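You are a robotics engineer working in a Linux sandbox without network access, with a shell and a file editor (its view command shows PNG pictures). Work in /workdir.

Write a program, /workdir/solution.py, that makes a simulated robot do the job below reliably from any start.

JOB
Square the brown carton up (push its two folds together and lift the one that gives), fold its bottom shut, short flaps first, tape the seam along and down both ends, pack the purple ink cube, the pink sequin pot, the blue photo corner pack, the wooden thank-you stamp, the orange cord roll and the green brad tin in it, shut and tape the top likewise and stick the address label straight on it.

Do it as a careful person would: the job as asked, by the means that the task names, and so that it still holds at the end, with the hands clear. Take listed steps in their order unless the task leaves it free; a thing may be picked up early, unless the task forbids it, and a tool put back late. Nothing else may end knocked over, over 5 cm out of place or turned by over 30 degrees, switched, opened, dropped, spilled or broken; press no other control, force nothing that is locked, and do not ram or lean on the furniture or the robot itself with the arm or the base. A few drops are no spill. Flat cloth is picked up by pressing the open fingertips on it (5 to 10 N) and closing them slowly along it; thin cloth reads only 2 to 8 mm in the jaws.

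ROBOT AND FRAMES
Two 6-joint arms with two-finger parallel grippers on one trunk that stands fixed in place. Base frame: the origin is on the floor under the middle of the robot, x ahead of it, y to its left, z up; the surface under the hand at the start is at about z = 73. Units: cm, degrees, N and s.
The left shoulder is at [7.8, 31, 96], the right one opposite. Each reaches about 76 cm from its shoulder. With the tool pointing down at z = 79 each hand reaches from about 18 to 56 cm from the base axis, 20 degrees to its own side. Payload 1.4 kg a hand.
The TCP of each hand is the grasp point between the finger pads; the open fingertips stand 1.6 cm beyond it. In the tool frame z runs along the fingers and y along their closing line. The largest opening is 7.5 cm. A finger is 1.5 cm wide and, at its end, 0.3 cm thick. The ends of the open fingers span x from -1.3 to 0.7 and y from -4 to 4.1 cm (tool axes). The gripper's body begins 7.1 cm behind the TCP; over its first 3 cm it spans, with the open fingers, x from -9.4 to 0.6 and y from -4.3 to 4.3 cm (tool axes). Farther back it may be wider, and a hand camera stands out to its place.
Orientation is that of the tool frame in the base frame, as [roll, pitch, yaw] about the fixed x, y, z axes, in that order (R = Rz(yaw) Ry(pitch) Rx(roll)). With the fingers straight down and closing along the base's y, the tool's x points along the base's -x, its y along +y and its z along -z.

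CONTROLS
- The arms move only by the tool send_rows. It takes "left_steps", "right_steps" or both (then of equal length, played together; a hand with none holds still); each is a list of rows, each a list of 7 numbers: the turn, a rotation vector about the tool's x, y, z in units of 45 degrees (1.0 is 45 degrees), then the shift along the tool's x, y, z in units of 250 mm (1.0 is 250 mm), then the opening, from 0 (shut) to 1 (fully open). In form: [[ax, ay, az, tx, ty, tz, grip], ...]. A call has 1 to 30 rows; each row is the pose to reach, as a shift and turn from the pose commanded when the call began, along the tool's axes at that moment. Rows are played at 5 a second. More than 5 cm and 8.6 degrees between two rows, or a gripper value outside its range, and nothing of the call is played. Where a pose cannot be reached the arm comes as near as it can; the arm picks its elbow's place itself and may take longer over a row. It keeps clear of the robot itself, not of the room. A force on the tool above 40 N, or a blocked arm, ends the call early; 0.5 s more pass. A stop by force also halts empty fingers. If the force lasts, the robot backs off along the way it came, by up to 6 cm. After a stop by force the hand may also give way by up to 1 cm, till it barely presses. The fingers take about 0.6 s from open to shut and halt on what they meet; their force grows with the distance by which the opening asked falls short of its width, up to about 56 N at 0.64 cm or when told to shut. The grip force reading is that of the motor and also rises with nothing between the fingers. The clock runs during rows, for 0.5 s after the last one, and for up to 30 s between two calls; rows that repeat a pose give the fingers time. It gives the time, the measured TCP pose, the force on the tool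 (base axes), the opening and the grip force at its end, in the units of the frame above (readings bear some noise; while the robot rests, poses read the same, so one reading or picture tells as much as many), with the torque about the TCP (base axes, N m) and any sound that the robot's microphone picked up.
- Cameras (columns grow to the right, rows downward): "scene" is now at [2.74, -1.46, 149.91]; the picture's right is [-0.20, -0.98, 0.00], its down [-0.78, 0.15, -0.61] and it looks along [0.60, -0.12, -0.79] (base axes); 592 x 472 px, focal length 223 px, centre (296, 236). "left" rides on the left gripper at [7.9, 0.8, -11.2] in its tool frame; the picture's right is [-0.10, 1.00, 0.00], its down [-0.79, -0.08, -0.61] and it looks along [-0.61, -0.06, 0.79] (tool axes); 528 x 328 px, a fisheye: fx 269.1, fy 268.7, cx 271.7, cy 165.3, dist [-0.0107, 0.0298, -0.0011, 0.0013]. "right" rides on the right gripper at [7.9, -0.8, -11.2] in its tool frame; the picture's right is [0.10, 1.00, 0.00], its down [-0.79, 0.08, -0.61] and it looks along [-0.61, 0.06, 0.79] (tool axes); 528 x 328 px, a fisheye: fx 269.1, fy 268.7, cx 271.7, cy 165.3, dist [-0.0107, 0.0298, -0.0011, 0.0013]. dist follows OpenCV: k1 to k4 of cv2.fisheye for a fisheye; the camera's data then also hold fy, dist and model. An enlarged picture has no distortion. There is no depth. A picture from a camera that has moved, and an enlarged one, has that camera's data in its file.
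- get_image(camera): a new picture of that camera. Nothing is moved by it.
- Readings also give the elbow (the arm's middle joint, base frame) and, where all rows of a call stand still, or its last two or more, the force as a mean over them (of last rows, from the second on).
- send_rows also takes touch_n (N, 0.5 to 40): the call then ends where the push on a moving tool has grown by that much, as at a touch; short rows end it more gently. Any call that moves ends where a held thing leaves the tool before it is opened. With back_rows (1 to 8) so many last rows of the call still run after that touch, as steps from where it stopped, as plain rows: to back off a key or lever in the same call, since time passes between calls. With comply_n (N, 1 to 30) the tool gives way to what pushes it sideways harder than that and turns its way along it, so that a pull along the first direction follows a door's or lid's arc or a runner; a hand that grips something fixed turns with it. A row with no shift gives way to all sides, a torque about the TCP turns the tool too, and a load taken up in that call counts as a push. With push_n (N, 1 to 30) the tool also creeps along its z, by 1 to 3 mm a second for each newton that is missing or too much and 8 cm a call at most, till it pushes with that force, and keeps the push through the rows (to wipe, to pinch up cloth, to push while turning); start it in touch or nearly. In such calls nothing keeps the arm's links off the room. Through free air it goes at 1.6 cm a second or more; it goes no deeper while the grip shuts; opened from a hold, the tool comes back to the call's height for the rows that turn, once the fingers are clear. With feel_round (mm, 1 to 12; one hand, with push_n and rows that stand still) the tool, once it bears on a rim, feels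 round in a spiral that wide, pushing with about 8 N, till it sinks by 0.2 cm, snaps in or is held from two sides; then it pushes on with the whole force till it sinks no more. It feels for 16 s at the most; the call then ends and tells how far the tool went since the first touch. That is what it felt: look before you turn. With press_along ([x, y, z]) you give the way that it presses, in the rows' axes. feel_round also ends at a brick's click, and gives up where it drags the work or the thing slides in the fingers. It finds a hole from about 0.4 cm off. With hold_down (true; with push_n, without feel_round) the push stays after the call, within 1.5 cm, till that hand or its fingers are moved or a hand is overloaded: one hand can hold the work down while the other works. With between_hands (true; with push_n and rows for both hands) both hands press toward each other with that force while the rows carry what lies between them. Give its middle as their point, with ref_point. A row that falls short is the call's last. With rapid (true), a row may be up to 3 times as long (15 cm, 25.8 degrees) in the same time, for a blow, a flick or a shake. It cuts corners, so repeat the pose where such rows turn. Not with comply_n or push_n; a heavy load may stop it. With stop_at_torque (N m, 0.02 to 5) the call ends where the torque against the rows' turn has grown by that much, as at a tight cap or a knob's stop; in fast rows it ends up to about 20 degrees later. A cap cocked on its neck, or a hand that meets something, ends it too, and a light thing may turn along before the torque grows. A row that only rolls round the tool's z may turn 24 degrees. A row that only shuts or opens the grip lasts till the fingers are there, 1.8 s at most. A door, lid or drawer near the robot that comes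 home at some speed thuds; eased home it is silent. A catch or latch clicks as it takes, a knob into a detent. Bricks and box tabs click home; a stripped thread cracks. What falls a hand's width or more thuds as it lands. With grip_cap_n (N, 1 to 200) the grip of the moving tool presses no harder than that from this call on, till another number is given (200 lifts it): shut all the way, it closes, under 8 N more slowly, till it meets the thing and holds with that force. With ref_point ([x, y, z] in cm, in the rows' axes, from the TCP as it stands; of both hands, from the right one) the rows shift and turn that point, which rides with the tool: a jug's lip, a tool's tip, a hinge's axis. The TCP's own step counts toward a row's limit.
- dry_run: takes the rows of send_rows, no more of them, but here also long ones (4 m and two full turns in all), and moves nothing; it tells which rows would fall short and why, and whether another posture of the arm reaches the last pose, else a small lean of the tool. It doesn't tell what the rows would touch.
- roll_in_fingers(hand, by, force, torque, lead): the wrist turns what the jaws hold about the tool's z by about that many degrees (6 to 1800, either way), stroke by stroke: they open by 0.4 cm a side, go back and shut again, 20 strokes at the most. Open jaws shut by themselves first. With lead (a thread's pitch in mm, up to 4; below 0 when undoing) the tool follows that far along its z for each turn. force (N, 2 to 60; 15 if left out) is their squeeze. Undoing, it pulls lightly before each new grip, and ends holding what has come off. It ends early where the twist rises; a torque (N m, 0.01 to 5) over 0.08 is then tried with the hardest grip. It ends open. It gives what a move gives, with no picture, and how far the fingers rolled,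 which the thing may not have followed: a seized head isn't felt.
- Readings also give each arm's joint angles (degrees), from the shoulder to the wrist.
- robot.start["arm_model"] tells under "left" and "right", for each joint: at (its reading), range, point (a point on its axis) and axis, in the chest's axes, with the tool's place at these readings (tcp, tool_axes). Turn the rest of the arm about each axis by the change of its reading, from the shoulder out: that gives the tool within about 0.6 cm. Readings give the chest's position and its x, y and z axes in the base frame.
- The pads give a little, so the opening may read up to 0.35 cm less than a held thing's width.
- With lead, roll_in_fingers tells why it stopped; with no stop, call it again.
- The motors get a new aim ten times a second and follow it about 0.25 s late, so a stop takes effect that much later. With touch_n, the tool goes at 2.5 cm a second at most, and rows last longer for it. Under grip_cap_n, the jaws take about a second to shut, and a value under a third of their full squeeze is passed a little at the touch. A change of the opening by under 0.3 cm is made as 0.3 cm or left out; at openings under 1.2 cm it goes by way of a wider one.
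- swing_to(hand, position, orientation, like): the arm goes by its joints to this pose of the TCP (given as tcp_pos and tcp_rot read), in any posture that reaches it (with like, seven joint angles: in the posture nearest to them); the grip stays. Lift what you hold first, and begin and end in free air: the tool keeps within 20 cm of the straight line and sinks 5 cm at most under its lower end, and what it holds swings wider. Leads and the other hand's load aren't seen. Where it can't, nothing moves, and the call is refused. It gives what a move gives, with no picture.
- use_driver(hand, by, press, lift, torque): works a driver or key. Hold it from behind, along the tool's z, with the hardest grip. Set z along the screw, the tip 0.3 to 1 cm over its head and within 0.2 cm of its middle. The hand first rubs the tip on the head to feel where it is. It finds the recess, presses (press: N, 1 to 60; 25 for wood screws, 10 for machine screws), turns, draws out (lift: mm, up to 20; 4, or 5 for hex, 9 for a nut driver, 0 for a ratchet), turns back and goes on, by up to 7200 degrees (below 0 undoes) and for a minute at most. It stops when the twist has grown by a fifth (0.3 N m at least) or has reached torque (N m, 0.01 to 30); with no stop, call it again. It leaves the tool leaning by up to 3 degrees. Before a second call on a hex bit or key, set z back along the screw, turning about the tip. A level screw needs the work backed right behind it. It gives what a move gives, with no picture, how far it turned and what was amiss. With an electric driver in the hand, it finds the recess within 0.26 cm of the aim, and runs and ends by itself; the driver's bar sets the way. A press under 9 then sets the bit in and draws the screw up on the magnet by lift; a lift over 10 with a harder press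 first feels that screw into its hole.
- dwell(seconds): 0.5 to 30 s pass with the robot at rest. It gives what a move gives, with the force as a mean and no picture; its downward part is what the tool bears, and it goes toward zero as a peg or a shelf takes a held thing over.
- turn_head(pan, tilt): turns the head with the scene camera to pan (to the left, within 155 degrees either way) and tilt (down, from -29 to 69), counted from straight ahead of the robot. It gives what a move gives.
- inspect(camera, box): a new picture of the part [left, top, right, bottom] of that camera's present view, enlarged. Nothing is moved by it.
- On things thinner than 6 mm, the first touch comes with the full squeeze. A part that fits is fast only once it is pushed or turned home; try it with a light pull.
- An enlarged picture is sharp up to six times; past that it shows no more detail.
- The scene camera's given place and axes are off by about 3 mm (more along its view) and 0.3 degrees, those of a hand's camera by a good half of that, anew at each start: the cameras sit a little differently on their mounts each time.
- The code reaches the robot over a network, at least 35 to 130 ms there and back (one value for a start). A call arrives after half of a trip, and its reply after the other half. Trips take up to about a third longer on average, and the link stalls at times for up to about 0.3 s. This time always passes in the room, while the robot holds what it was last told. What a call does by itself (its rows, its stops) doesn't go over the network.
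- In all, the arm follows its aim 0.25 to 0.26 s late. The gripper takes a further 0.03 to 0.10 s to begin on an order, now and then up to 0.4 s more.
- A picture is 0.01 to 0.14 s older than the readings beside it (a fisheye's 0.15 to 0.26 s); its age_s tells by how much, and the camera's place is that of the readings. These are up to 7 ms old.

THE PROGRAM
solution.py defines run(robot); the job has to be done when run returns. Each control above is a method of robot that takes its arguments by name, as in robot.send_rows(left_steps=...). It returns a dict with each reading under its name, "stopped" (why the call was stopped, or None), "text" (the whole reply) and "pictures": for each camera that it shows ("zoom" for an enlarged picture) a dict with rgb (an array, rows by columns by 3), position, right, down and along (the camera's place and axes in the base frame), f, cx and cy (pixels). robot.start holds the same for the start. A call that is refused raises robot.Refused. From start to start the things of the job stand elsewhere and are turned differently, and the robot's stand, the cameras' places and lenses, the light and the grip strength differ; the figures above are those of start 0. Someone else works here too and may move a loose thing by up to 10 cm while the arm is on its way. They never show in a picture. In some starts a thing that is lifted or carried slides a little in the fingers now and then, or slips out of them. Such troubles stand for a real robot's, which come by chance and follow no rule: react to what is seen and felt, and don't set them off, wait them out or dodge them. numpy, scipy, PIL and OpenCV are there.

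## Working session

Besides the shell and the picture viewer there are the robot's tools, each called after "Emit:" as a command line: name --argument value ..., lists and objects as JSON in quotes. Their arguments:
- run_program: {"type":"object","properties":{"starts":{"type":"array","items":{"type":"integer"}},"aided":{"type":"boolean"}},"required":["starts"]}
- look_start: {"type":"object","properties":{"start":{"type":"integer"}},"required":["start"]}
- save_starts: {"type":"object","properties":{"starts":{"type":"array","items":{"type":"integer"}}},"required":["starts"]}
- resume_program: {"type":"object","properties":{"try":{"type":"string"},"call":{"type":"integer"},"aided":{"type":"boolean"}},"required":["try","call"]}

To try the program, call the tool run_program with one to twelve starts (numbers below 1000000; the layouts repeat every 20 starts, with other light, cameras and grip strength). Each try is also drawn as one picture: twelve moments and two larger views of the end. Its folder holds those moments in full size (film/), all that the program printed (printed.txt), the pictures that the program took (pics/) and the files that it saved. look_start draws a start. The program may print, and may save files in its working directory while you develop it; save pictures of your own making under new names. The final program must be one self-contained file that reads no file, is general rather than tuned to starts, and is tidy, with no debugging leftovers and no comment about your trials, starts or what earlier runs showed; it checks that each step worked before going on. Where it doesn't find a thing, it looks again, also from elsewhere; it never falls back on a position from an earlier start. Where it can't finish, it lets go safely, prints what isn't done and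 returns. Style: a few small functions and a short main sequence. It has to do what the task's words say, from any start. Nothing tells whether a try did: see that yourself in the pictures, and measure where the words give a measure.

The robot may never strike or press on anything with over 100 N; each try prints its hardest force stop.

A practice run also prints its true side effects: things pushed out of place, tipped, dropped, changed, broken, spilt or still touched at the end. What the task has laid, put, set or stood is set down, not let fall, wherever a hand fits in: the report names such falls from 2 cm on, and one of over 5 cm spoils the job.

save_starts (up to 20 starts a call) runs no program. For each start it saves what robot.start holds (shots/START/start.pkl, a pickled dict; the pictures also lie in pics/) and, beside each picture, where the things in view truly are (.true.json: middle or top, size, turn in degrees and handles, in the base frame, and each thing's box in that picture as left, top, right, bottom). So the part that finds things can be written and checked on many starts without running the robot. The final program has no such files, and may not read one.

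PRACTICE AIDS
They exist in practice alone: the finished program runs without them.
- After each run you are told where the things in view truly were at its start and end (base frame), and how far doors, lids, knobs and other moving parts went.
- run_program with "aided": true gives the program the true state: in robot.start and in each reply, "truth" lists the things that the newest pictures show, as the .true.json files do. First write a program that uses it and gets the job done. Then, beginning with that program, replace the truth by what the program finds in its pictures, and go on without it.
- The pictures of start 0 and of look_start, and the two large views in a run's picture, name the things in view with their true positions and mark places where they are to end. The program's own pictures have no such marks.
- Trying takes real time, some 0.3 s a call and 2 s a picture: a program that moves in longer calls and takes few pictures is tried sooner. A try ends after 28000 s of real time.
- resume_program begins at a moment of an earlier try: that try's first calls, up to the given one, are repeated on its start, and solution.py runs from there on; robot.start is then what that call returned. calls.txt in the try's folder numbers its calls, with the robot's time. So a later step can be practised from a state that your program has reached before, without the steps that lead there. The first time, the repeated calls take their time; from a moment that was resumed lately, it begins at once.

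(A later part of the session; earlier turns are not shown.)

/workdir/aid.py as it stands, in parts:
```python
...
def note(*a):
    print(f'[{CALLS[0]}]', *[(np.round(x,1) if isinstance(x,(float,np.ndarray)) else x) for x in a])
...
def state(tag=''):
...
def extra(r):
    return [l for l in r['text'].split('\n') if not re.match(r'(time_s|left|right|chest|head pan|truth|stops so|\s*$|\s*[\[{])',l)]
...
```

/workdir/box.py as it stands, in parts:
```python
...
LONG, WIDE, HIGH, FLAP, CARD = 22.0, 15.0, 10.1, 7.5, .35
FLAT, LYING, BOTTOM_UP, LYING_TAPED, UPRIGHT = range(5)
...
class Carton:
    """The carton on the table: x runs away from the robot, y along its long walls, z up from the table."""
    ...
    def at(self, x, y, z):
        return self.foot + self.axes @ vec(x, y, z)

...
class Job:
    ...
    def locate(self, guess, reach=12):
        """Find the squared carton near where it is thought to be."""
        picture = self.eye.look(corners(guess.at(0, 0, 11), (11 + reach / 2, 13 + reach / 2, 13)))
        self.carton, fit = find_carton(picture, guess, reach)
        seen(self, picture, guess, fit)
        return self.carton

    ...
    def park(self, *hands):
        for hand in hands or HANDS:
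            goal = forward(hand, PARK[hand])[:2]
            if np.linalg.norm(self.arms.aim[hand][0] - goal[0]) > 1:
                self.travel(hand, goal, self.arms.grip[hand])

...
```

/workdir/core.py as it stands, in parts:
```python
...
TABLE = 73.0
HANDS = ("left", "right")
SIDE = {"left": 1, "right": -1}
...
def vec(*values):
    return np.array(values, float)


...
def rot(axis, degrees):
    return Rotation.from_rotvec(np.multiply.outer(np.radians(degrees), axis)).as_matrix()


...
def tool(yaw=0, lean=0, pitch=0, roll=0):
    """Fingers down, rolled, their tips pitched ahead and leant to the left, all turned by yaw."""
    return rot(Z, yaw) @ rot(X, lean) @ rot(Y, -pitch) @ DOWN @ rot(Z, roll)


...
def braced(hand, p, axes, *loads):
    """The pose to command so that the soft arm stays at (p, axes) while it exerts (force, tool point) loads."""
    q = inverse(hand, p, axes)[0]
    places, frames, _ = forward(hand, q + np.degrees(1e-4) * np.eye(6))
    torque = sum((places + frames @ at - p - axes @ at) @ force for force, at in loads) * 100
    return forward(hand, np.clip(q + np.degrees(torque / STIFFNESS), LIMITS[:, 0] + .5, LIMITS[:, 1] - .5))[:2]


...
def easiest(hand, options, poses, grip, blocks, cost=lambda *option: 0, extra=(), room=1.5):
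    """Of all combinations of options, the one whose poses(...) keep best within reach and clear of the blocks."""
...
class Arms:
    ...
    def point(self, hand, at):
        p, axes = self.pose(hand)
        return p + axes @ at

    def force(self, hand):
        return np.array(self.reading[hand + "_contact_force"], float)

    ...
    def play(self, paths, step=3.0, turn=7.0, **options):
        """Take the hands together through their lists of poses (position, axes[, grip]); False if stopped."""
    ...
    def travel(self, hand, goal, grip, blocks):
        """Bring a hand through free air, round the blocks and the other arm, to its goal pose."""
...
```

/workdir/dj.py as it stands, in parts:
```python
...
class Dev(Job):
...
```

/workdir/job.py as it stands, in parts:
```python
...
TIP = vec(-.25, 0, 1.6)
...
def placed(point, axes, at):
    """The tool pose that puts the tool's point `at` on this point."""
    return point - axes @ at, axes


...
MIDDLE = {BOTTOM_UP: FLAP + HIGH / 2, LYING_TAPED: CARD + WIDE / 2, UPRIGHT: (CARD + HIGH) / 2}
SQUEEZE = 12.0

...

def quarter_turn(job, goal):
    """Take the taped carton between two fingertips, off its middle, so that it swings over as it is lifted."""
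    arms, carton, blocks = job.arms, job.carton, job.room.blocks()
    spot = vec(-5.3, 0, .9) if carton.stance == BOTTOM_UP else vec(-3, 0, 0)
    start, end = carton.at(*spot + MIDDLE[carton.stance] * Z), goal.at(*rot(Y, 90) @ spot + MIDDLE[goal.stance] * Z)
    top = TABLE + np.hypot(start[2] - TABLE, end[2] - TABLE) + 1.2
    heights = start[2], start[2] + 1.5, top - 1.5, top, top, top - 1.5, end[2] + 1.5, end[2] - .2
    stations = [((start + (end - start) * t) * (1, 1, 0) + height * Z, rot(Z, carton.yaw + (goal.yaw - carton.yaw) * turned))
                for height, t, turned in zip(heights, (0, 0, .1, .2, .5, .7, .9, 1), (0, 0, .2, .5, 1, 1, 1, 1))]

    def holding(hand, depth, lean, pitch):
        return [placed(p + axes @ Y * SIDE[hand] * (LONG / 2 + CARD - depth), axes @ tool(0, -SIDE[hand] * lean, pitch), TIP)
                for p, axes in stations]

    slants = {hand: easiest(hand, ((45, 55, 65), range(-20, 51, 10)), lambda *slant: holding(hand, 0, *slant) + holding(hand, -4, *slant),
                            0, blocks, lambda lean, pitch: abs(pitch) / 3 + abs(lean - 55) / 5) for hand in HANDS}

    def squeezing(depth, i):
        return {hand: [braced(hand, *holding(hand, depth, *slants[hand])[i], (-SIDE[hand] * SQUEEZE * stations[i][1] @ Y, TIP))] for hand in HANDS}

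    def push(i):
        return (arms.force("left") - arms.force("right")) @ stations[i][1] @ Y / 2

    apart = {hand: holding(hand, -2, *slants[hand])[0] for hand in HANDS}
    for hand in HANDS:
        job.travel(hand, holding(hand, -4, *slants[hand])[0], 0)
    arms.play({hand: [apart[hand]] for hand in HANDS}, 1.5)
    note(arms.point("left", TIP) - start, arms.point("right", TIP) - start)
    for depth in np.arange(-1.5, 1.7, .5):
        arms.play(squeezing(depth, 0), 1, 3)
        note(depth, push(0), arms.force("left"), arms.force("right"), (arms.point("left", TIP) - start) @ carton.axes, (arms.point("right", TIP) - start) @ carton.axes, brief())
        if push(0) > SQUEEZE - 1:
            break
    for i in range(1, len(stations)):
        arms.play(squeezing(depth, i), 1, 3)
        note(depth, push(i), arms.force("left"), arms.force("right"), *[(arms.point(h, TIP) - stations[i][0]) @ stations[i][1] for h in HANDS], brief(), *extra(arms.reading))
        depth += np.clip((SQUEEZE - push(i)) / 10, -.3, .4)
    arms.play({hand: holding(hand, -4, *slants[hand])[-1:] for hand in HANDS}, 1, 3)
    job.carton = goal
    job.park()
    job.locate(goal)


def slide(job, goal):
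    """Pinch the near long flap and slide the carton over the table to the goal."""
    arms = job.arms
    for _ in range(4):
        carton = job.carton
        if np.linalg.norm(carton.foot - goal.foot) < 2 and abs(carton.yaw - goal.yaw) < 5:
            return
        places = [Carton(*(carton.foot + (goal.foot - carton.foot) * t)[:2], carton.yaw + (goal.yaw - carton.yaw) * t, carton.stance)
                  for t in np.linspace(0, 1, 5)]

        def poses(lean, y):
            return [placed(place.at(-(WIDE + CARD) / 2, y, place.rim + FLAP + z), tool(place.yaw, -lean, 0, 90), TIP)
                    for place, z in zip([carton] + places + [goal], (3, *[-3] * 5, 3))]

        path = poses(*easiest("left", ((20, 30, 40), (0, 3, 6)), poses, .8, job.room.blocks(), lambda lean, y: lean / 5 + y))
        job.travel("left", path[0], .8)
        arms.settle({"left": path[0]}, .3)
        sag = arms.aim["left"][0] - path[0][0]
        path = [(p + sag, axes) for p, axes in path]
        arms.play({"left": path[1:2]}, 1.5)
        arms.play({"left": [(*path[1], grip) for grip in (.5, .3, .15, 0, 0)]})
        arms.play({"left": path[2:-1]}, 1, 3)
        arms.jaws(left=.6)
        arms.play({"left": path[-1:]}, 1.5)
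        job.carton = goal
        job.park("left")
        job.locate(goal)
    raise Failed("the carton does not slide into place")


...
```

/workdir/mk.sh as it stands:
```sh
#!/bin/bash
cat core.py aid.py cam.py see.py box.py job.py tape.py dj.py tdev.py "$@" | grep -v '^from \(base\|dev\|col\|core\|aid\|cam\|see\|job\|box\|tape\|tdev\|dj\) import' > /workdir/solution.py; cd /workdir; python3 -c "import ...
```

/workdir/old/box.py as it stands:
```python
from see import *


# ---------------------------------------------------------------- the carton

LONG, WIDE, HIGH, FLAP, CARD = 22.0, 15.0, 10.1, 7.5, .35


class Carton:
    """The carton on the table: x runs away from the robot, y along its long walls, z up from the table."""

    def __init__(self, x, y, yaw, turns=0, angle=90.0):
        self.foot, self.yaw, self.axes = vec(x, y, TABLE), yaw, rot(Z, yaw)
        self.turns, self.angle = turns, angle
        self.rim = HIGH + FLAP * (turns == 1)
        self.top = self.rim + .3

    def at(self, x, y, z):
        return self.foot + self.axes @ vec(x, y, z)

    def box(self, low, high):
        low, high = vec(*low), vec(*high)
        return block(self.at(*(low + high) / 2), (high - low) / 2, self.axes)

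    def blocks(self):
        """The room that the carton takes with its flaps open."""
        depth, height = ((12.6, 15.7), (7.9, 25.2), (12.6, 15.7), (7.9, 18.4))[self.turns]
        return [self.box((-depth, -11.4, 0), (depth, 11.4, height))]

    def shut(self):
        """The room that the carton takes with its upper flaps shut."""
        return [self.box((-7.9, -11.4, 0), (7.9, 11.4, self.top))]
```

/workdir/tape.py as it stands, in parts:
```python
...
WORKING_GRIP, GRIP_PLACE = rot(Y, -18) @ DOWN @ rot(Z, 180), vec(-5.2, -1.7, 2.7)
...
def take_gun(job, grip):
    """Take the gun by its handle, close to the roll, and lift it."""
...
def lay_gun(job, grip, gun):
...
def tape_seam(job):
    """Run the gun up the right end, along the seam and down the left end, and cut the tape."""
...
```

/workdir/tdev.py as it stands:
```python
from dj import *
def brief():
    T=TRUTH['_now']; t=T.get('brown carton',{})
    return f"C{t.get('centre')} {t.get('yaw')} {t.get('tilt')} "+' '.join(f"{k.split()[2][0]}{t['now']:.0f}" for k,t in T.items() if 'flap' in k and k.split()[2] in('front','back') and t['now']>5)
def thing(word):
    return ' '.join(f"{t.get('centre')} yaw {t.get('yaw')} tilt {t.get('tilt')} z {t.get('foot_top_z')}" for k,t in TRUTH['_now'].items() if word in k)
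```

```bash
cd /workdir && cat tape.py; cat off.py offplan.py
```

```text
from job import *


# ---------------------------------------------------------------- the tape gun

WORKING_GRIP, GRIP_PLACE = rot(Y, -18) @ DOWN @ rot(Z, 180), vec(-5.2, -1.7, 2.7)
GUN_PARTS = ((3.7, .85, 5.8), (13.5, -4.5, 2.8), (-10, -1.7, 1.8), (-14, -1.7, 1.8))
FIRST_TILT, FAR_TILT = 12, -44


def in_hand(point, grip=WORKING_GRIP):
    """A point of the gun in the frame of the tool that holds it."""
    return grip.T @ (point - GRIP_PLACE)


def at_gun(gun, grip):
    """The right hand's poses above the handle of a lying gun and round it."""
    origin, axes = gun
    return [(origin + axes @ (GRIP_PLACE - back * grip @ Z), axes @ grip) for back in (6, 0)]


def take_gun(job, grip):
    """Take the gun by its handle, close to the roll, and lift it."""
    arms = job.arms
    for _ in range(4):
        above, down = at_gun(job.locate_gun(), grip)
        job.travel("right", above, .8)
        arms.settle({"right": above})
        arms.shift(1.5, right=down[0] - above[0])
        arms.jaws(right=0)
        note("gun", arms.opening("right"))
        if 1.8 < arms.opening("right") < 2.7 and arms.shift(1, right=4 * Z) and arms.shift(1.5, right=4 * Z):
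            job.room.gun = None
            arms.load["right"] = [(*in_hand(vec(x, y, 2.85), grip), radius) for x, y, radius in GUN_PARTS]
            return
        arms.jaws(right=.8)
        arms.shift(right=5 * Z)
        job.park("right")
    raise Failed("the tape gun does not stay in the hand")


def lay_gun(job, grip, gun):
    arms = job.arms
    above, (p, axes) = at_gun(gun, grip)
    job.travel("right", (p + 8 * Z, axes), 0)
    arms.play({"right": [(p + 2 * Z, axes)]}, 1.5)
    arms.play({"right": [(p, axes)]}, .5)
    arms.jaws(right=.7)
    arms.play({"right": [above]}, 1.5)
    job.room.gun, arms.load["right"] = gun, ()
    job.park("right")


def move_gun(job, goal):
    """Set the gun elsewhere on the table, by a grip that leaves the wrist room to turn."""
    def poses(pitch):
        return at_gun(job.room.gun, tool(pitch=pitch)) + at_gun(goal, tool(pitch=pitch))

    grip = tool(pitch=easiest("right", ((18, 24, 30, 36),), poses, .8, job.blocks()[:1], lambda pitch: pitch / 3)[0])
    take_gun(job, grip)
    lay_gun(job, grip, goal)


def gun_stand(job):
    """A free place where the wrist can take the gun by the working grip."""
    things = [job.room.card, *job.taping_place(LYING).blocks()]

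    def gun(x, y, yaw):
        return vec(job.room.edge + x, y, TABLE), rot(Z, yaw)

    def poses(*place):
        return at_gun(gun(*place), WORKING_GRIP) + at_gun(gun(*place), tool(pitch=24))

    def crowding(*place):
        origin, axes = gun(*place)
        parts = np.array(GUN_PARTS)
        return max(0, 9 - clearance(origin + parts * (1, 1, 0) @ axes.T + 3 * Z, parts[:, 2], things)) * 8

    return gun(*easiest("right", (range(8, 21, 3), range(-64, -47, 2), range(25, 61, 5)), poses, .8, BODY, crowding))


# ---------------------------------------------------------------- taping

def press_top(job, spot, axes, grip, force):
    """Press the left fingertips on a spot of the shut carton's top."""
    arms, carton = job.arms, job.carton
    p, _ = placed(carton.at(*spot, carton.top), axes, CORNER)
    job.travel("left", (p + 3 * Z, axes), grip)
    arms.settle({"left": (p + 1.5 * Z, axes)})
    p, push = arms.aim["left"][0] - 1.5 * Z, 0
    for _ in range(8):
        arms.play({"left": [braced("left", p, axes, (-push * Z, CORNER))]}, 1)
        note("press", push, arms.aim["left"][0] - p, arms.point("left", CORNER) - carton.at(*spot, carton.top), arms.force("left"), brief())
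        if abs(arms.force("left")[2] - force) < 2:
            return
        push += np.clip(.7 * (force - arms.force("left")[2]), -5, 7)


def release(job, by):
    arms = job.arms
    p, axes = arms.pose("left")
    arms.play({"left": [(p + Z, axes), (p + by, axes)]}, 1.5)


def hold_seam(job):
    """While the right finger keeps the flaps down, set the left fingertips astride the seam; then free the right hand."""
    arms, carton = job.arms, job.carton
    release(job, carton.axes @ vec(0, 3, 5))

    def poses(twist, lean):
        return [placed(carton.at(0, 5.5, carton.top), tool(carton.yaw + twist, -lean, 0, 90), CORNER)]

    _, axes = poses(*easiest("left", ((0, 10, 20, 30), range(34, 63, 4)), poses, .35, job.blocks(), lambda twist, lean: twist / 3 + lean / 4))[0]
    press_top(job, (0, 5.5), axes, .35, 22)
    p, axes = arms.aim["right"]
    arms.play({"right": [(p + carton.axes @ vec(-1, -3, 4), rot(Y, -15) @ axes)]}, 1.5)
    job.park("right")
    job.locate(job.carton, 2)


def gun_pose(carton, y, z, tilt, roller=in_hand(ROLLER), grip=WORKING_GRIP):
    """The right hand's pose for the roller's middle at y and z over the seam, the gun's nose tilted ahead."""
    axes = carton.axes @ rot(X, tilt) @ np.column_stack([-Z, -Y, -X]) @ grip
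    return placed(carton.at(0, y, carton.top + z), axes, roller)


def steady(job):
    """Hold the carton down by its far flap, beside the way that the right arm takes to the left end."""
    carton = job.carton
    way = [gun_pose(carton, *station) for station in
           ((-2, 1.25, FIRST_TILT), (4, 1.25, -15), (10, 1.25, FAR_TILT), (13.5, 1.5, FAR_TILT), (12.6, -5, FAR_TILT), (12.6, -5, -28))]
    blocks = job.blocks() + [carton.box((-3, -11, 0), (3, 14, 30))] + arm_blocks("right", way, spare=4)

    def poses(y, azimuth, elevation, roll):
        return [placed(carton.at(5.5, y, carton.top + .2), tool(azimuth, 0, 90 - elevation, roll), TIP)]

    options = (3, 6, 8.5), range(-140, -49, 10), range(20, 61, 8), range(-180, 180, 30)
    best = easiest("left", options, poses, 0, blocks, lambda y, azimuth, elevation, roll: -elevation / 5 + y / 3, room=2)
    press_top(job, (5.5, best[0]), poses(*best)[0][1], 0, 18)


class Roller:
    """The gun's roller, led along the seam with a chosen force, which the soft arm's stretch provides."""

    def __init__(self, job):
        self.job, self.arms = job, job.arms
        self.at, self.grip, self.sag, self.rips = in_hand(ROLLER), WORKING_GRIP, np.zeros(3), 0

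    def look(self):
        """See where the gun truly is, for the wrist's readings are some degrees off."""
        p, axes = self.arms.pose("right")
        gun_axes = axes @ self.grip.T
        origin = p + axes @ self.at - gun_axes @ ROLLER
        picture = self.job.eye.look(corners(origin + gun_axes @ vec(7, -1, 2.85), (11, 9, 6), gun_axes))
        try:
            origin, gun_axes = find_held_gun(picture, origin, gun_axes)
        finally:
            seen_gun(self, picture, origin, gun_axes)
        self.at, self.grip = (origin + gun_axes @ ROLLER - p) @ axes, gun_axes.T @ axes

    def go(self, y, z, tilt, push=(0, 0), drag=(0, 0)):
        """Go to y and z over the seam; how far from there the roller came to rest, in the carton's axes."""
        arms, carton = self.arms, self.job.carton
        p, axes = gun_pose(carton, y, z, tilt, self.at, self.grip)
        push, drag = carton.axes @ vec(0, *push), carton.axes @ vec(0, *drag)
        pose = braced("right", p + self.sag, axes, (push + drag, self.at), (4.2 * Z, in_hand(vec(2, .3, 2.85))))
        if not arms.play({"right": [pose]}, 1.2, 5):
            raise Failed("the tape gun was stopped")
        error = arms.point("right", self.at) - p - axes @ self.at
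        across = push * (error @ push) / max(push @ push, 1e-6)
        if np.linalg.norm(across) < 1.5:
            self.sag = self.sag - np.clip(.6 * (error - across), -.5, .5)
        self.rips += arms.heard("rip")
        note(round(y, 1), round(z, 1), "err", error @ carton.axes, "true", true_roller(self), "F", ((arms.force("right") + 4.2 * Z) @ carton.axes).round(), *extra(arms.reading), brief()[:32])
        return error @ carton.axes


def tape_seam(job):
    """Run the gun up the right end, along the seam and down the left end, and cut the tape."""
    roller, end = Roller(job), LONG / 2 + CARD + ROLLER_RADIUS
    job.travel("right", gun_pose(job.carton, -14.5, 3, FIRST_TILT), 0)
    roller.go(-15, 2, FIRST_TILT)
    roller.look()
    for y, push in ((-15, 0), (-14, 0), (-end, 2), (-end, 5)):
        error = roller.go(y, -4.8, FIRST_TILT, (push, 0))
    roller.at = roller.at - error[1] * job.carton.axes @ Y @ job.arms.pose("right")[1]
    for z in np.arange(-4.8, -.4, .8):
        roller.go(-end, z, FIRST_TILT, (6, 0))
    for y, z, push in ((-end, 0, (2, 0)), (-end, 2.8, (0, 0)), (-9.8, 2.8, (0, 0)), (-9.8, 1.25, (0, -3)), (-9.8, 1.25, (0, -7))):
        roller.go(y, z, FIRST_TILT, push, (.7, 0))
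    for y in np.arange(-8.6, -1, 1.4):
        roller.go(y, 1.25, FIRST_TILT, (0, -7), (1.5, 0))
    release(job, job.carton.axes @ vec(0, 6, 5))
    steady(job)
    for y in np.arange(-.6, 10.5, 1.2):
        roller.go(y, 1.25, np.interp(y, (-2, 10), (FIRST_TILT, FAR_TILT)), (0, -7), (1.5, 0))
    for y, z, push in ((10.8, 1.25, (0, -2)), (11.5, 2.2, (0, 0)), (14, 2, (0, 0)), (14, -.7, (0, 0)), (end, -.7, (-3, 0)), (end, -.7, (-6, 0))):
        roller.go(y, z, FAR_TILT, push)
    for z in np.arange(-1.4, -5.1, -.7):
        roller.go(end, z, FAR_TILT, (-6, 0))
    for tilt in range(FAR_TILT + 4, -20, 4):
        roller.go(end, z, tilt, (-6, 0))
        if job.arms.heard("snap"):
            break
    for y, z in ((end + .5, z), (end + 3, z), (end + 3, 4)):
        roller.go(y, z, FAR_TILT + 6)
    release(job, job.carton.axes @ vec(3, 3, 4))
"""offline reach check: python3 off.py [layouts]"""
import inspect,sys,builtins,pickle,re
src=open('solution.py').read(); G={}; exec(src,G); globals().update(G)
LOG=[]
def note(*a):
    if not isinstance(a[0],str): return
    if a[0]=='easiest':
        if a[4]<6 or a[6]<1 or V: LOG.append(f'{STAGE[0]}: easiest {a[1][0]} {tuple(map(float,a[2]))} m{a[4]:.0f} g{a[6]:.1f}')
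    elif a[0]=='TIGHT way' and a[3] not in (0,23): LOG.append(f'{STAGE[0]}: tight {a[1]} {a[2]:.1f} @{a[3]}')
STAGE=['']; WORST={}
class FakeArms(Arms):
    def __init__(s):
        s.aim={h:forward(h,PARK[h])[:2] for h in HANDS}; s.grip=dict.fromkeys(HANDS,1.); s.load=dict.fromkeys(HANDS,()); s.reading={'text':''}; s.f=0
    def call(s,name,**k): return {'stopped':None,'text':''}
    def pose(s,h): return s.aim[h]
    def opening(s,h): return 2.2
    def heard(s,x): return True
    def force(s,h):
        import inspect
        f=inspect.stack()[1]
        if f.function=='press_top': return Z*f.frame.f_locals['push']*1.4
        if f.function=='push' or f.function=='<listcomp>': return Y*SIDE[h]*12
        return np.zeros(3)
    def touch_down(s,h,reach=3): s.shift(**{h:-1.1*Z}); return s.aim[h][0][2]
def check_rows(rows):
    B={}
    for h in HANDS:
        r=rows.get(h,[(*A.aim[h],A.grip[h])]); q,m=inverse(h,np.array([x[0] for x in r]),np.array([x[1] for x in r]))
        if h in rows:
            k=(STAGE[0],h[0]+' margin'); i=m.argmin()
            if m[i]<WORST.get(k,(3,))[0]: WORST[k]=(m[i],r[i][0].round(),q[i].round())
        B[h]=balls(h,q,r[-1][2],A.load[h])
        if h in rows:
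            g=clearance(*balls(h,q,r[-1][2]),J.room.blocks()); k=(STAGE[0],h[0]+' room'); i=g.argmin()
            if g[i]<WORST.get(k,(.5,))[0]: WORST[k]=(g[i],r[i][0].round(),int(np.argmin([clearance(*balls(h,q[i],r[-1][2]),[b]) for b in J.room.blocks()])))
    d=(np.linalg.norm(B['left'][0][:,:,None]-B['right'][0][:,None],axis=-1)-B['left'][1][:,None]-B['right'][1]).min(); k=(STAGE[0],'arms')
    if d<WORST.get(k,(4.5,))[0]: WORST[k]=(d,inspect.stack()[2].function,inspect.stack()[3].function,A.aim['left'][0].round(),A.aim['right'][0].round())
for k in ('state','show','brief','wall_angle'): G[k]=lambda *a,**k:''
G['extra']=lambda r:[]; G['note']=note; G['check_rows']=check_rows; G['TRUTH']['brown carton inside']={'top':[0,0,0]}
_go=Contact.go
def go(s,goal,force=np.zeros(3),*a,**k):
    e=_go(s,goal,force,*a,**k); s.sag*=0; s.misread*=0; c=J.carton; r=(goal[0]+goal[1]@s.at-c.at(0,0,c.top))@c.axes
    return c.axes@vec(0,2*(r[2]>1 and r[1]<-11),-1*(r[1]>12.3))
Contact.go=go
class Fake(Job):
    def locate(s,g): s.carton=Carton(*g.foot[:2],g.yaw,g.stance,g.shut); return s.carton
    def look(s): pass
    def locate_gun(s): return s.room.gun
    def locate_roller(s): return in_hand(ROLLER),WORKING_GRIP
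exec(open('offplan.py').read())
V='-v' in sys.argv
for i in [int(a) for a in sys.argv[1:] if a.isdigit()] or range(20):
    d=pickle.load(open(f'rooms/r{i}.pkl','rb')); J=Fake(); J.arms=A=FakeArms(); J.room=Room.__new__(Room); J.room.__dict__.update(d['room']); J.truth=d['truth']
    x,y,yaw=J.room.flat[0]; J.carton=Carton(*(vec(x,y,0)+rot(Z,yaw)@vec(0,7.5,0))[:2],yaw,FLAT)
    LOG.clear(); WORST.clear()
    for name,f in plan(J):
        STAGE[0]=name
        try: f()
        except Failed as e: LOG.append(f'{name}: FAILED {e}')
    print('== layout',i,'edge',J.room.edge)
    for l in LOG: print('  ',l)
    for k,v in WORST.items(): print('  ',*k,round(v[0],1),*v[1:])
def plan(j):
    def popped(job,carton,floor,level):
        start,axes=job.arms.aim['right']; start=start+.5*Z; along=carton.axes@Y
        return lambda angle,by:(start+carton.axes@(fold(angle)-fold(2))+(by+1.5)*along,axes)
    G['pop_open']=popped
    def seal(n):
        yield n+'short',lambda: fold_short_flaps(j)
        yield n+'slide',lambda: slide(j,j.taping_place(j.carton.stance))
        yield n+'long',lambda: fold_long_flaps(j)
        yield n+'hold',lambda: hold_seam(j)
        stand=j.room.gun
        yield n+'gun',lambda: take_gun(j,WORKING_GRIP)
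        yield n+'tape',lambda: tape_seam(j)
        def reset():
            j.arms.aim={h:forward(h,PARK[h])[:2] for h in HANDS}; lay_gun(j,WORKING_GRIP,stand)
        yield n+'lay',reset
    yield 'square',lambda: square_up(j)
    yield 'stand',lambda: stand_up(j,j.middle_place(BOTTOM_UP))
    yield 'movegun',lambda: move_gun(j,gun_stand(j))
    yield from seal('1')
    yield 'turn',lambda: quarter_turn(j,Carton(j.carton.foot[0]+2,j.carton.foot[1]-1,10,LYING_TAPED))
    yield 'stand2',lambda: stand_up(j,j.middle_place(UPRIGHT))
    yield from seal('2')
```

```bash
cd /workdir && cat > t2.py <<'EOF'
from tdev import *
def run(robot):
    job=Dev(robot,'076',139)
    job.locate(job.carton,2); stand=job.room.gun
    take_gun(job,WORKING_GRIP); tape_seam(job); lay_gun(job,WORKING_GRIP,stand); job.park()
    c=job.locate(job.carton,4); note('TAPED')
    quarter_turn(job,Carton(c.foot[0]+1,c.foot[1]-1,10,LYING_TAPED)); note('TURNED')
    quarter_turn(job,Carton(43,-22,-5,UPRIGHT)); note('UPRIGHT')
EOF
./mk.sh t2.py; tail -30 runs/081*/printed.txt | cut -c1-220; cat shots/1/pics/000_scene.true.json 2>/dev/null | head -c 3000; ls shots | head -30
```

```text
[216] easiest left (55, 0) margin 21.0 gap 3.6
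[216] easiest right (45, 50) margin 14.0 gap 10.5
[219] [-8.9 10.1  0.2] [  8.9 -10.   -0.2]
[220] -1.5 11.0 [-7.1  8.7  2. ] [ 6.5 -8.7  1.7] [ 0.2 11.6  1.8] [ -0.2 -11.4   0.3] C[36.1, -23.3, 85.7] -48.0 90 f53 b53
[221] -1.5 8.1 [-5.1  6.8 -2.8] [ 5.3 -5.6 -1. ] [ 0.2 11.5  1.7] [ -0.1 -11.6   0. ] C[36.2, -23.4, 87.1] -47.0 95 f53 b53
[222] -1.1 9.3 [-4.9  7.3 -1. ] [ 6.3 -7.6 -1.7] [ 0.5 11.4  1.5] [ -0.2 -11.5  -0.3] C[36.6, -23.1, 90.9] -53.0 112 f53 b53
[223] -0.8 10.8 [-4.7 10.2 -0.8] [ 4.2 -9.4 -0.3] [ 0.5 11.5  1.2] [ -0.1 -11.3  -0.1] C[37.2, -22.3, 93.1] -62.0 131 f53 b53
[224] -0.7 11.5 [-3.2 11.1  0.6] [  2.4 -11.3  -1. ] [ 0.3 11.7  0.5] [ -0.4 -11.1  -0.1] C[39.1, -20.6, 93.9] -78.0 159 f53 b52
[225] -0.7 9.7 [-2.5 10.3  0.7] [ 0.1 -9.  -0.2] [ 0.1 11.7  0.4] [ -0.6 -11.   -0.1] C[40.1, -20.0, 92.4] -78.0 160 f53 b52
[226] -0.4 11.6 [-4.  12.8  0.7] [ 0.9 -9.9  3.3] [ 0.2 11.6  0.2] [ -0.4 -11.1   0.1] C[42.0, -19.4, 89.1] -78.0 177 f53 b52
[227] -0.4 13.0 [-3.6 13.5  2.3] [ -0.2 -12.4   5.9] [ 0.  11.6  0.4] [ -0.1 -11.    0.6] C[42.4, -19.2, 88.6] -79.0 179 f53 b52
[231]  C[41.9, -18.9, 88.5] yaw-80 tilt180 w 88.4
[231] carton [ 41.6 -19.4] 9.6 skew 1.6 [-7.  9. -0.  3.] fit 82.4 moved [-1.6  0.2 -0.4] err [-0.3 -0.5 -0.4]
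[231] TURNED
[231] easiest left (55, 0) margin 39.0 gap 3.1
[231] easiest right (45, 10) margin 17.0 gap 9.7
[234] [-2.4 13.1  0.1] [  2.1 -13.3  -0.1]
[235] -1.5 7.0 [-2.3  7.7  0.1] [ 1.  -5.9 -0.4] [ 0.6 11.6  1.6] [ -0.6 -10.9   1.2] C[42.3, -18.8, 88.5] -84.0 180 f53 b52
[236] -1.0 9.2 [-1.4  8.8  0.4] [ 2.5 -9.3 -0.6] [ 0.5 11.3  1.5] [ -0.6 -11.    0.7] C[42.3, -19.3, 88.5] -84.0 180 f53 b52
[237] -0.5 14.2 [-2.9 13.9  2.5] [  2.6 -14.    3.4] [ 0.4 11.1  1.1] [ -0.5 -11.    0.6] C[42.3, -19.5, 88.5] -84.0 180 f53 b52
[238] -0.5 9.4 [ 0.5  9.8 -2. ] [ 1.7 -9.  -0.5] [ 0.3 11.2  0.7] [ -0.3 -11.    0.2] C[43.1, -19.4, 89.0] -83.0 174 f53 b52
[239] -0.2 12.0 [-2.1 12.   0.1] [  0.6 -11.8  -1.8] [ 0.4 11.2  0.2] [ -0.3 -10.9   0.1] C[44.7, -19.7, 89.3] -86.0 164 f53 b52
[240] -0.2 10.8 [-2.8 10.6 -0.1] [  2.2 -10.9  -1.6] [ 0.4 11.2  0.4] [ -0.4 -10.9  -0. ] C[46.9, -20.2, 88.5] -89.0 143 f53 b52
[241] -0.1 11.1 [-2.  10.7  1.3] [  0.7 -11.8  -0.4] [-0.  10.9  0.5] [ -0.4 -11.1  -0.3] C[48.4, -21.9, 87.9] -95.0 138 f53 b52
[242] -0.0 12.1 [ 0.2 13.6  3.5] [ -3.6 -10.4   1.8] [-0.  11.   0.7] [ -0.7 -10.9   0. ] C[49.0, -22.2, 87.7] -96.0 136 b52 f53
[243] -0.0 12.0 [-1.6 13.6  1. ] [ -2.9 -10.4   3. ] [ 0.1 11.1  0.5] [ -0.7 -10.9   0.1] C[50.1, -22.7, 87.1] -96.0 131 b52 f52
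[244] -0.0 12.3 [-0.6 13.3  2.9] [ -2.4 -11.3   3.9] [ 0.1 11.1  0.6] [ -0.6 -10.8   0.2] C[50.8, -22.9, 86.6] -96.0 128 b52 f52
[248]  C[50.7, -22.7, 86.6] yaw-95 tilt128 w 92.0
[248] carton [ 51.9 -24.1] -18.1 skew -0.2 [-1.  6. -0. 11.] fit 59.5 moved [  8.9  -2.1 -13.1] err [  8.8  -2.1 -13.1]
[248] UPRIGHT
{"time_s": 0.0, "things": [{"name": "brown carton", "centre": [41.7, -12.7, 73.2], "size": [22.0, 10.1, 0.4], "yaw": -106.0, "tilt": 0, "foot_top_z": [73.0, 73.3]}, {"name": "purple ink cube", "centre": [35.2, 30.9, 74.6], "size": [3.4, 3.4, 2.4], "yaw": -102.0, "tilt": 0, "foot_top_z": [73.4, 75.8], "box": [206, 258, 222, 273]}, {"name": "brown carton inside", "top": [37.4, -11.5, 80.8], "size": [20.8, 13.8], "yaw": -106.0}, {"name": "pink sequin pot", "centre": [34.1, 23.4, 74.8], "size": [4.0, 4.0, 2.8], "yaw": -97.0, "tilt": 0, "foot_top_z": [73.4, 76.2], "box": [229, 263, 243, 278]}, {"name": "blue photo corner pack", "centre": [33.0, 15.9, 74.7], "size": [4.4, 3.4, 2.6], "yaw": -101.0, "tilt": 0, "foot_top_z": [73.4, 76.0], "box": [250, 268, 267, 284]}, {"name": "wooden thank-you stamp", "centre": [42.7, 29.8, 74.7], "size": [4.6, 3.4, 2.6], "yaw": -96.0, "tilt": 0, "foot_top_z": [73.4, 76.0], "box": [214, 239, 232, 252]}, {"name": "orange cord roll", "centre": [41.6, 22.3, 74.9], "size": [4.0, 3.9, 3.0], "yaw": -100.0, "tilt": 0, "foot_top_z": [73.4, 76.4], "box": [237, 243, 251, 257]}, {"name": "green brad tin", "centre": [40.5, 14.8, 74.5], "size": [4.2, 4.2, 2.2], "yaw": -95.0, "tilt": 0, "foot_top_z": [73.4, 75.6], "box": [259, 248, 272, 262]}, {"name": "address label", "centre": [55.6, 11.2, 80.5], "size": [7.6, 11.4, 0.0], "yaw": -80.0, "tilt": 0, "foot_top_z": [80.4, 80.6], "box": [270, 196, 293, 224]}, {"name": "brown carton left bottom flap", "centre":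 [34.5, -7.0, 73.8], "handles": [[31.0, -8.5, 73.9]], "moves": "turns", "axis": [-0.28, -0.96, 0.03], "pivot": [38.2, -8.0, 73.8], "now": 0.0, "shut_open": [90.0, 0.0], "box": [305, 261, 355, 297]}, {"name": "brown carton front bottom flap", "centre": [33.2, -10.2, 73.2], "handles": [[31.3, -6.0, 73.2]], "moves": "turns", "axis": [0.28, 0.96, 0.0], "pivot": [36.8, -11.3, 73.2], "now": 0.0, "shut_open": [90.0, 0.0], "box": [305, 278, 371, 307]}, {"name": "brown carton left wall", "centre": [42.7, -9.3, 73.8], "moves": "turns", "axis": [-0.96, 0.28, 0.0], "pivot": [40.6, -16.5, 73.9], "now": 2.0, "shut_open": [90.0, 0.0], "box": [312, 239, 363, 276]}, {"name": "brown carton back bottom flap", "centre": [29.0, -24.6, 74.1], "handles": [[25.2, -27.2, 74.1]], "moves": "turns", "axis": [-0.28, -0.96, 0.0], "pivot": [32.7, -25.7, 74.1], "now": 0.0, "shut_open": [90.0, 0.0], "box": [351, 277, 426, 325]}, {"name": "supplies tray", "centre": [37.9, 22.8, 73.5], "size": [23.0, 16.0, 1.0], "yaw": -98.0, "tilt": 0, "foot_top_z": [73.0, 74.0], "box": [200, 235, 280, 292]}, {"name": "brown carton back wall", "centre": [37.5, -27.1, 74.1], "moves": "turns", "axis": [-0.96, 0.28, 0.0], "pivot": [34.5, -37.7, 73.9], "now": 178.0, "shut_open": [90.0, 0.0], "box": [356, 251, 431, 302]}, {"name": "brown carton left top flap", "centre": [50.8, -11.7, 73.8], "handles": [[53.7, -12.5, 73.8]], "moves": "turns", "axis": [0.28, 0.96, -0.03], "pivot": [47.2, -10.6, 73.8], "now": 0.0, "shut_open": [90.0, 0.0], "0
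1
10
11
12
13
14
15
16
17
18
19
2
3
4
5
6
7
8
9
```

Emit:
resume_program --try "076_start1" --call 139 --aided true

```text
start 1: the program ran to its end; ended at 473 s after 110 calls; force stops 0; side effects: none; picture: runs/082_start1/film.png
truly, at the start (base frame, cm): brown carton middle [41.7, -12.7, 73.2], turned -106.0 degrees; purple ink cube middle [35.2, 30.9, 74.6], turned -102.0 degrees; brown carton inside top [37.4, -11.5, 80.8], turned -106.0 degrees; pink sequin pot middle [34.1, 23.4, 74.8], turned -97.0 degrees; blue photo corner pack middle [33.0, 15.9, 74.7], turned -101.0 degrees; wooden thank-you stamp middle [42.7, 29.8, 74.7], turned -96.0 degrees; orange cord roll middle [41.6, 22.3, 74.9], turned -100.0 degrees; green brad tin middle [40.5, 14.8, 74.5], turned -95.0 degrees; address label middle [55.6, 11.2, 80.5], turned -80.0 degrees; brown carton left bottom flap middle [34.5, -7.0, 73.8], turned to 0.0 degrees (shut 90.0, open 0.0); brown carton front bottom flap middle [33.2, -10.2, 73.2], turned to 0.0 degrees (shut 90.0, open 0.0); brown carton left wall middle [42.7, -9.3, 73.8], turned to 2.0 degrees (shut 90.0, open 0.0); brown carton back bottom flap middle [29.0, -24.6, 74.1], turned to 0.0 degrees (shut 90.0, open 0.0); supplies tray middle [37.9, 22.8, 73.5], turned -98.0 degrees; brown carton back wall middle [37.5, -27.1, 74.1], turned to 178.0 degrees (shut 90.0, open 0.0); brown carton left top flap middle [50.8, -11.7, 73.8], turned to 0.0 degrees (shut 90.0, open 0.0)
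truly, at the end (base frame, cm): brown carton middle [46.4, -21.9, 88.5], turned -95.0 degrees; purple ink cube middle [35.2, 30.9, 74.6], turned -102.0 degrees; pink sequin pot middle [34.1, 23.4, 74.8], turned -97.0 degrees; blue photo corner pack middle [33.0, 15.9, 74.7], turned -101.0 degrees; wooden thank-you stamp middle [42.7, 29.8, 74.7], turned -96.0 degrees; orange cord roll middle [41.6, 22.3, 74.9], turned -100.0 degrees; green brad tin middle [40.5, 14.8, 74.5], turned -95.0 degrees; address label middle [55.6, 11.2, 80.5], turned -80.0 degrees; supplies tray middle [37.9, 22.8, 73.5], turned -98.0 degrees; brown carton right top flap middle [36.9, -32.4, 80.9], turned to 0.7 degrees (shut 90.0, open 0.0); teal tape gun middle [34.1, -63.0, 75.9], turned 27.0 degrees; brown carton front top flap middle [37.5, -21.1, 88.5], turned to 0.1 degrees (shut 90.0, open 0.0); brown carton right wall middle [45.3, -33.2, 80.9], turned to 88.9 degrees (shut 90.0, open 0.0)
truly, parts that move: brown carton left bottom flap turns from 90 (shut) to 0 (open) degrees: 0 at the start, 0 to 92.2 on the way, 90 at the end; brown carton front bottom flap turns from 90 (shut) to 0 (open) degrees: 0 at the start, 0 to 90.4 on the way, 90.3 at the end; brown carton left wall turns from 90 (shut) to 0 (open) degrees: 2 at the start, 2 to 89 on the way, 88.9 at the end; brown carton back bottom flap turns from 90 (shut) to 0 (open) degrees: 0 at the start, 0 to 90.4 on the way, 90.2 at the end; brown carton back wall turns from 90 (shut) to 0 (open) degrees: 178 at the start, 91 to 178 on the way, 91.1 at the end; brown carton left top flap turns from 90 (shut) to 0 (open) degrees: 0 at the start, 0 to 1.4 on the way, 1.4 at the end; brown carton back top flap turns from 90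 (shut) to 0 (open) degrees: 0.1 at the start, 0.1 to 8 on the way, 1.2 at the end; brown carton front top flap turns from 90 (shut) to 0 (open) degrees: 4.9 at the start, 0.1 to 4.9 on the way, 0.1 at the end
9.8 -1.3] [ 0.3 11.4  1.2] [ -0.2 -11.5  -0.5] C[37.2, -22.8, 90.5] -54.0 110 f90 b90
[224] -0.8 11.0 [-4.   9.6  1.1] [ 6.4 -9.8 -0.6] [ 0.5 11.5  1.2] [ -0.3 -11.4  -0.2] C[37.7, -22.1, 92.6] -63.0 125 f90 b90
[225] -0.7 11.1 [-1.2 10.8  0.4] [  2.6 -11.1  -0.2] [ 0.3 11.5  0.5] [ -0.3 -11.2  -0.1] C[39.3, -20.7, 92.6] -79.0 130 f90 b90
[226] -0.6 10.6 [-3.7 10.1  1.2] [  1.8 -10.5   3.6] [ 0.2 11.4  0.7] [ -0.1 -11.3   0.5] C[40.7, -20.2, 92.1] -79.0 132 f90 b90 b8
[227] -0.5 11.8 [-4.  11.5  2.2] [  2.  -11.5   4.9] [-0.  11.3  0.6] [  0.2 -11.3   0.7] C[42.8, -19.5, 92.3] -80.0 139 f90 b90 b8
[228] -0.5 11.0 [-4.  10.4  1.6] [  2.5 -10.8   3.4] [ 0.  11.3  0.7] [  0.3 -11.3   0.6] C[44.0, -19.1, 92.2] -80.0 143 f90 b90 b7
[232]  C[47.3, -18.2, 88.5] yaw-85 tilt180 w 88.9
[232] carton [ 46.8 -18.7] 4.9 skew 1.0 [1. 2. 1. 3.] fit 86.2 moved [ 3.5  0.9 -5.1] err [-0.5 -0.5 -0.1]
[232] TURNED
[232] easiest left (45, 0) margin 41.0 gap 3.0
[232] easiest right (45, 10) margin 20.0 gap 9.7
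[235] [-1.1 13.2  0.2] [  0.9 -13.6  -0.3]
[236] -1.5 5.5 [-2.6  5.9 -0.7] [-1.  -5.  -0.1] [ 0.5 11.2  1.7] [ -0.4 -11.2   1.2] C[47.5, -18.3, 88.6] -86.0 180 f90 b90
[237] -1.0 10.9 [-3.1 10.3  1.6] [  2.  -11.1   1.8] [ 0.5 11.1  1.6] [ -0.4 -11.1   1. ] C[47.5, -18.3, 88.5] -86.0 180 f90 b90
[238] -0.5 14.7 [-1.2 14.9  4.3] [  1.5 -14.4   4.4] [ 0.4 11.   1.5] [ -0.4 -11.    0.9] C[47.5, -18.3, 88.5] -86.0 180 f90 b90
[239] -0.5 10.3 [ 0.  10.5 -1.3] [ -0.4 -10.2  -1.9] [ 0.2 11.1  0.5] [ -0.3 -11.    0.1] C[47.7, -18.1, 88.8] -85.0 178 f90 b90
[240] -0.3 11.2 [-0.8 11.   0.3] [  2.4 -11.2  -0.9] [ 0.5 11.1  0.4] [ -0.4 -11.    0. ] C[49.1, -18.7, 89.4] -87.0 165 f90 b90
[241] -0.2 11.0 [-2.5 12.7 -0.6] [ 1.1 -9.4 -0.8] [ 0.5 11.1  0.3] [ -0.5 -10.9   0.1] C[50.2, -19.2, 89.1] -90.0 151 f90 b90
[242] -0.2 9.4 [-1.4 10.6  0.5] [-2.4 -8.2 -0.5] [ 0.4 11.1  0.3] [ -0.5 -10.9   0.1] C[49.9, -20.6, 89.1] -95.0 150 f90 b90
[243] 0.1 11.6 [ 1.6 11.9  1.8] [ -2.5 -11.1   1.3] [ 0.2 11.1  0.5] [ -0.6 -10.8   0.2] C[48.7, -21.1, 89.3] -95.0 163 f90 b90
[244] 0.1 12.7 [-0.1 13.4  0.5] [ -2.4 -11.9  -0.1] [ 0.1 11.   0.3] [ -0.5 -10.9   0. ] C[47.1, -21.5, 89.0] -95.0 175 f90 b90
[245] 0.1 11.8 [-0.4 14.2  2.5] [-2.  -9.4  1. ] [ 0.1 11.   0.6] [ -0.4 -10.9   0.1] C[46.7, -21.9, 88.5] -95.0 180 f90 b90
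[249]  C[46.4, -21.9, 88.5] yaw-95 tilt180 w 88.9
[249] carton [ 41.2 -21.9] -4.6 skew -0.7 [-11.  -1.  -0.   9.] fit 67.9 moved [-1.8  0.1  0.4] err [ 2.5 -0.7  0.4]
[249] UPRIGHT
```

```bash
cd /workdir && grep -n "TAPED" runs/082*/printed.txt && python3 - <<'EOF'
import re
s=open('job.py').read()
a=s.index('def quarter_turn'); b=s.index('def slide(')
s=s[:a]+'''def quarter_turn(job, goal):
    """Take the taped carton between two fingertips, low on its near side, so that it swings over as it is lifted."""
    arms, carton, blocks = job.arms, job.carton, job.room.blocks()
    spot = vec(-5.5, 0, -3.3) if carton.stance == BOTTOM_UP else vec(-4, 0, -4)
    start, end = carton.at(*spot + MIDDLE[carton.stance] * Z), goal.at(*rot(Y, 90) @ spot + MIDDLE[goal.stance] * Z)
    top = TABLE + np.hypot(start[2] - TABLE, end[2] - TABLE) + 1.5
    heights = start[2], start[2] + 1.5, top - 2.5, top, top, top, end[2] + 1, end[2] - .3
    stations = [((start + (end - start) * t) * (1, 1, 0) + height * Z, rot(Z, carton.yaw + (goal.yaw - carton.yaw) * turned))
                for height, t, turned in zip(heights, (0, 0, .1, .2, .5, .8, .95, 1), (0, 0, .1, .3, .7, 1, 1, 1))]

    def holding(hand, depth, lean, pitch):
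        return [placed(p + axes @ Y * SIDE[hand] * (LONG / 2 + CARD - depth), axes @ tool(0, -SIDE[hand] * lean, pitch), TIP)
                for p, axes in stations]

    slants = {hand: easiest(hand, ((45, 55, 65), range(-20, 51, 10)), lambda *slant: holding(hand, 0, *slant) + holding(hand, -4, *slant),
                            0, blocks, lambda lean, pitch: abs(pitch) / 3 + abs(lean - 55) / 5) for hand in HANDS}

    def squeeze(depth, i, force):
        arms.play({hand: [braced(hand, *holding(hand, depth, *slants[hand])[i], (-SIDE[hand] * force * stations[i][1] @ Y, TIP))]
                   for hand in HANDS}, 1, 3)
        note(depth, arms.force("left"), arms.force("right"), *[(arms.point(h, TIP) - stations[i][0]) @ stations[i][1] for h in HANDS], brief(), *extra(arms.reading))
        return (arms.force("left") - arms.force("right")) @ stations[i][1] @ Y / 2

    for hand in HANDS:
        job.travel(hand, holding(hand, -4, *slants[hand])[0], 0)
    squeeze(-1.5, 0, 0)
    for depth in np.arange(0, 2.1, .4):
        if squeeze(depth, 0, 2) > 3:
            break
    for i in (0, *range(len(stations))):
        depth += np.clip((SQUEEZE - squeeze(depth, i, SQUEEZE)) / 10, -.3, .4)
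    squeeze(depth, -1, 0)
    squeeze(-4, -1, 0)
    job.carton = goal
    job.park()
    job.locate(goal)


'''+s[b:]
s=s.replace('SQUEEZE = 12.0','SQUEEZE = 8.0')
open('job.py','w').write(s)
EOF
cat > t2.py <<'EOF'
from tdev import *
def run(robot):
    job=Dev(robot,'082',216)
    c=job.carton; state()
    quarter_turn(job,Carton(c.foot[0]+1,c.foot[1]-1,10,LYING_TAPED)); note('TURNED')
    quarter_turn(job,Carton(43,-22,-5,UPRIGHT)); note('UPRIGHT')
EOF
./mk.sh t2.py
```

```text
63:[216] TAPED
```

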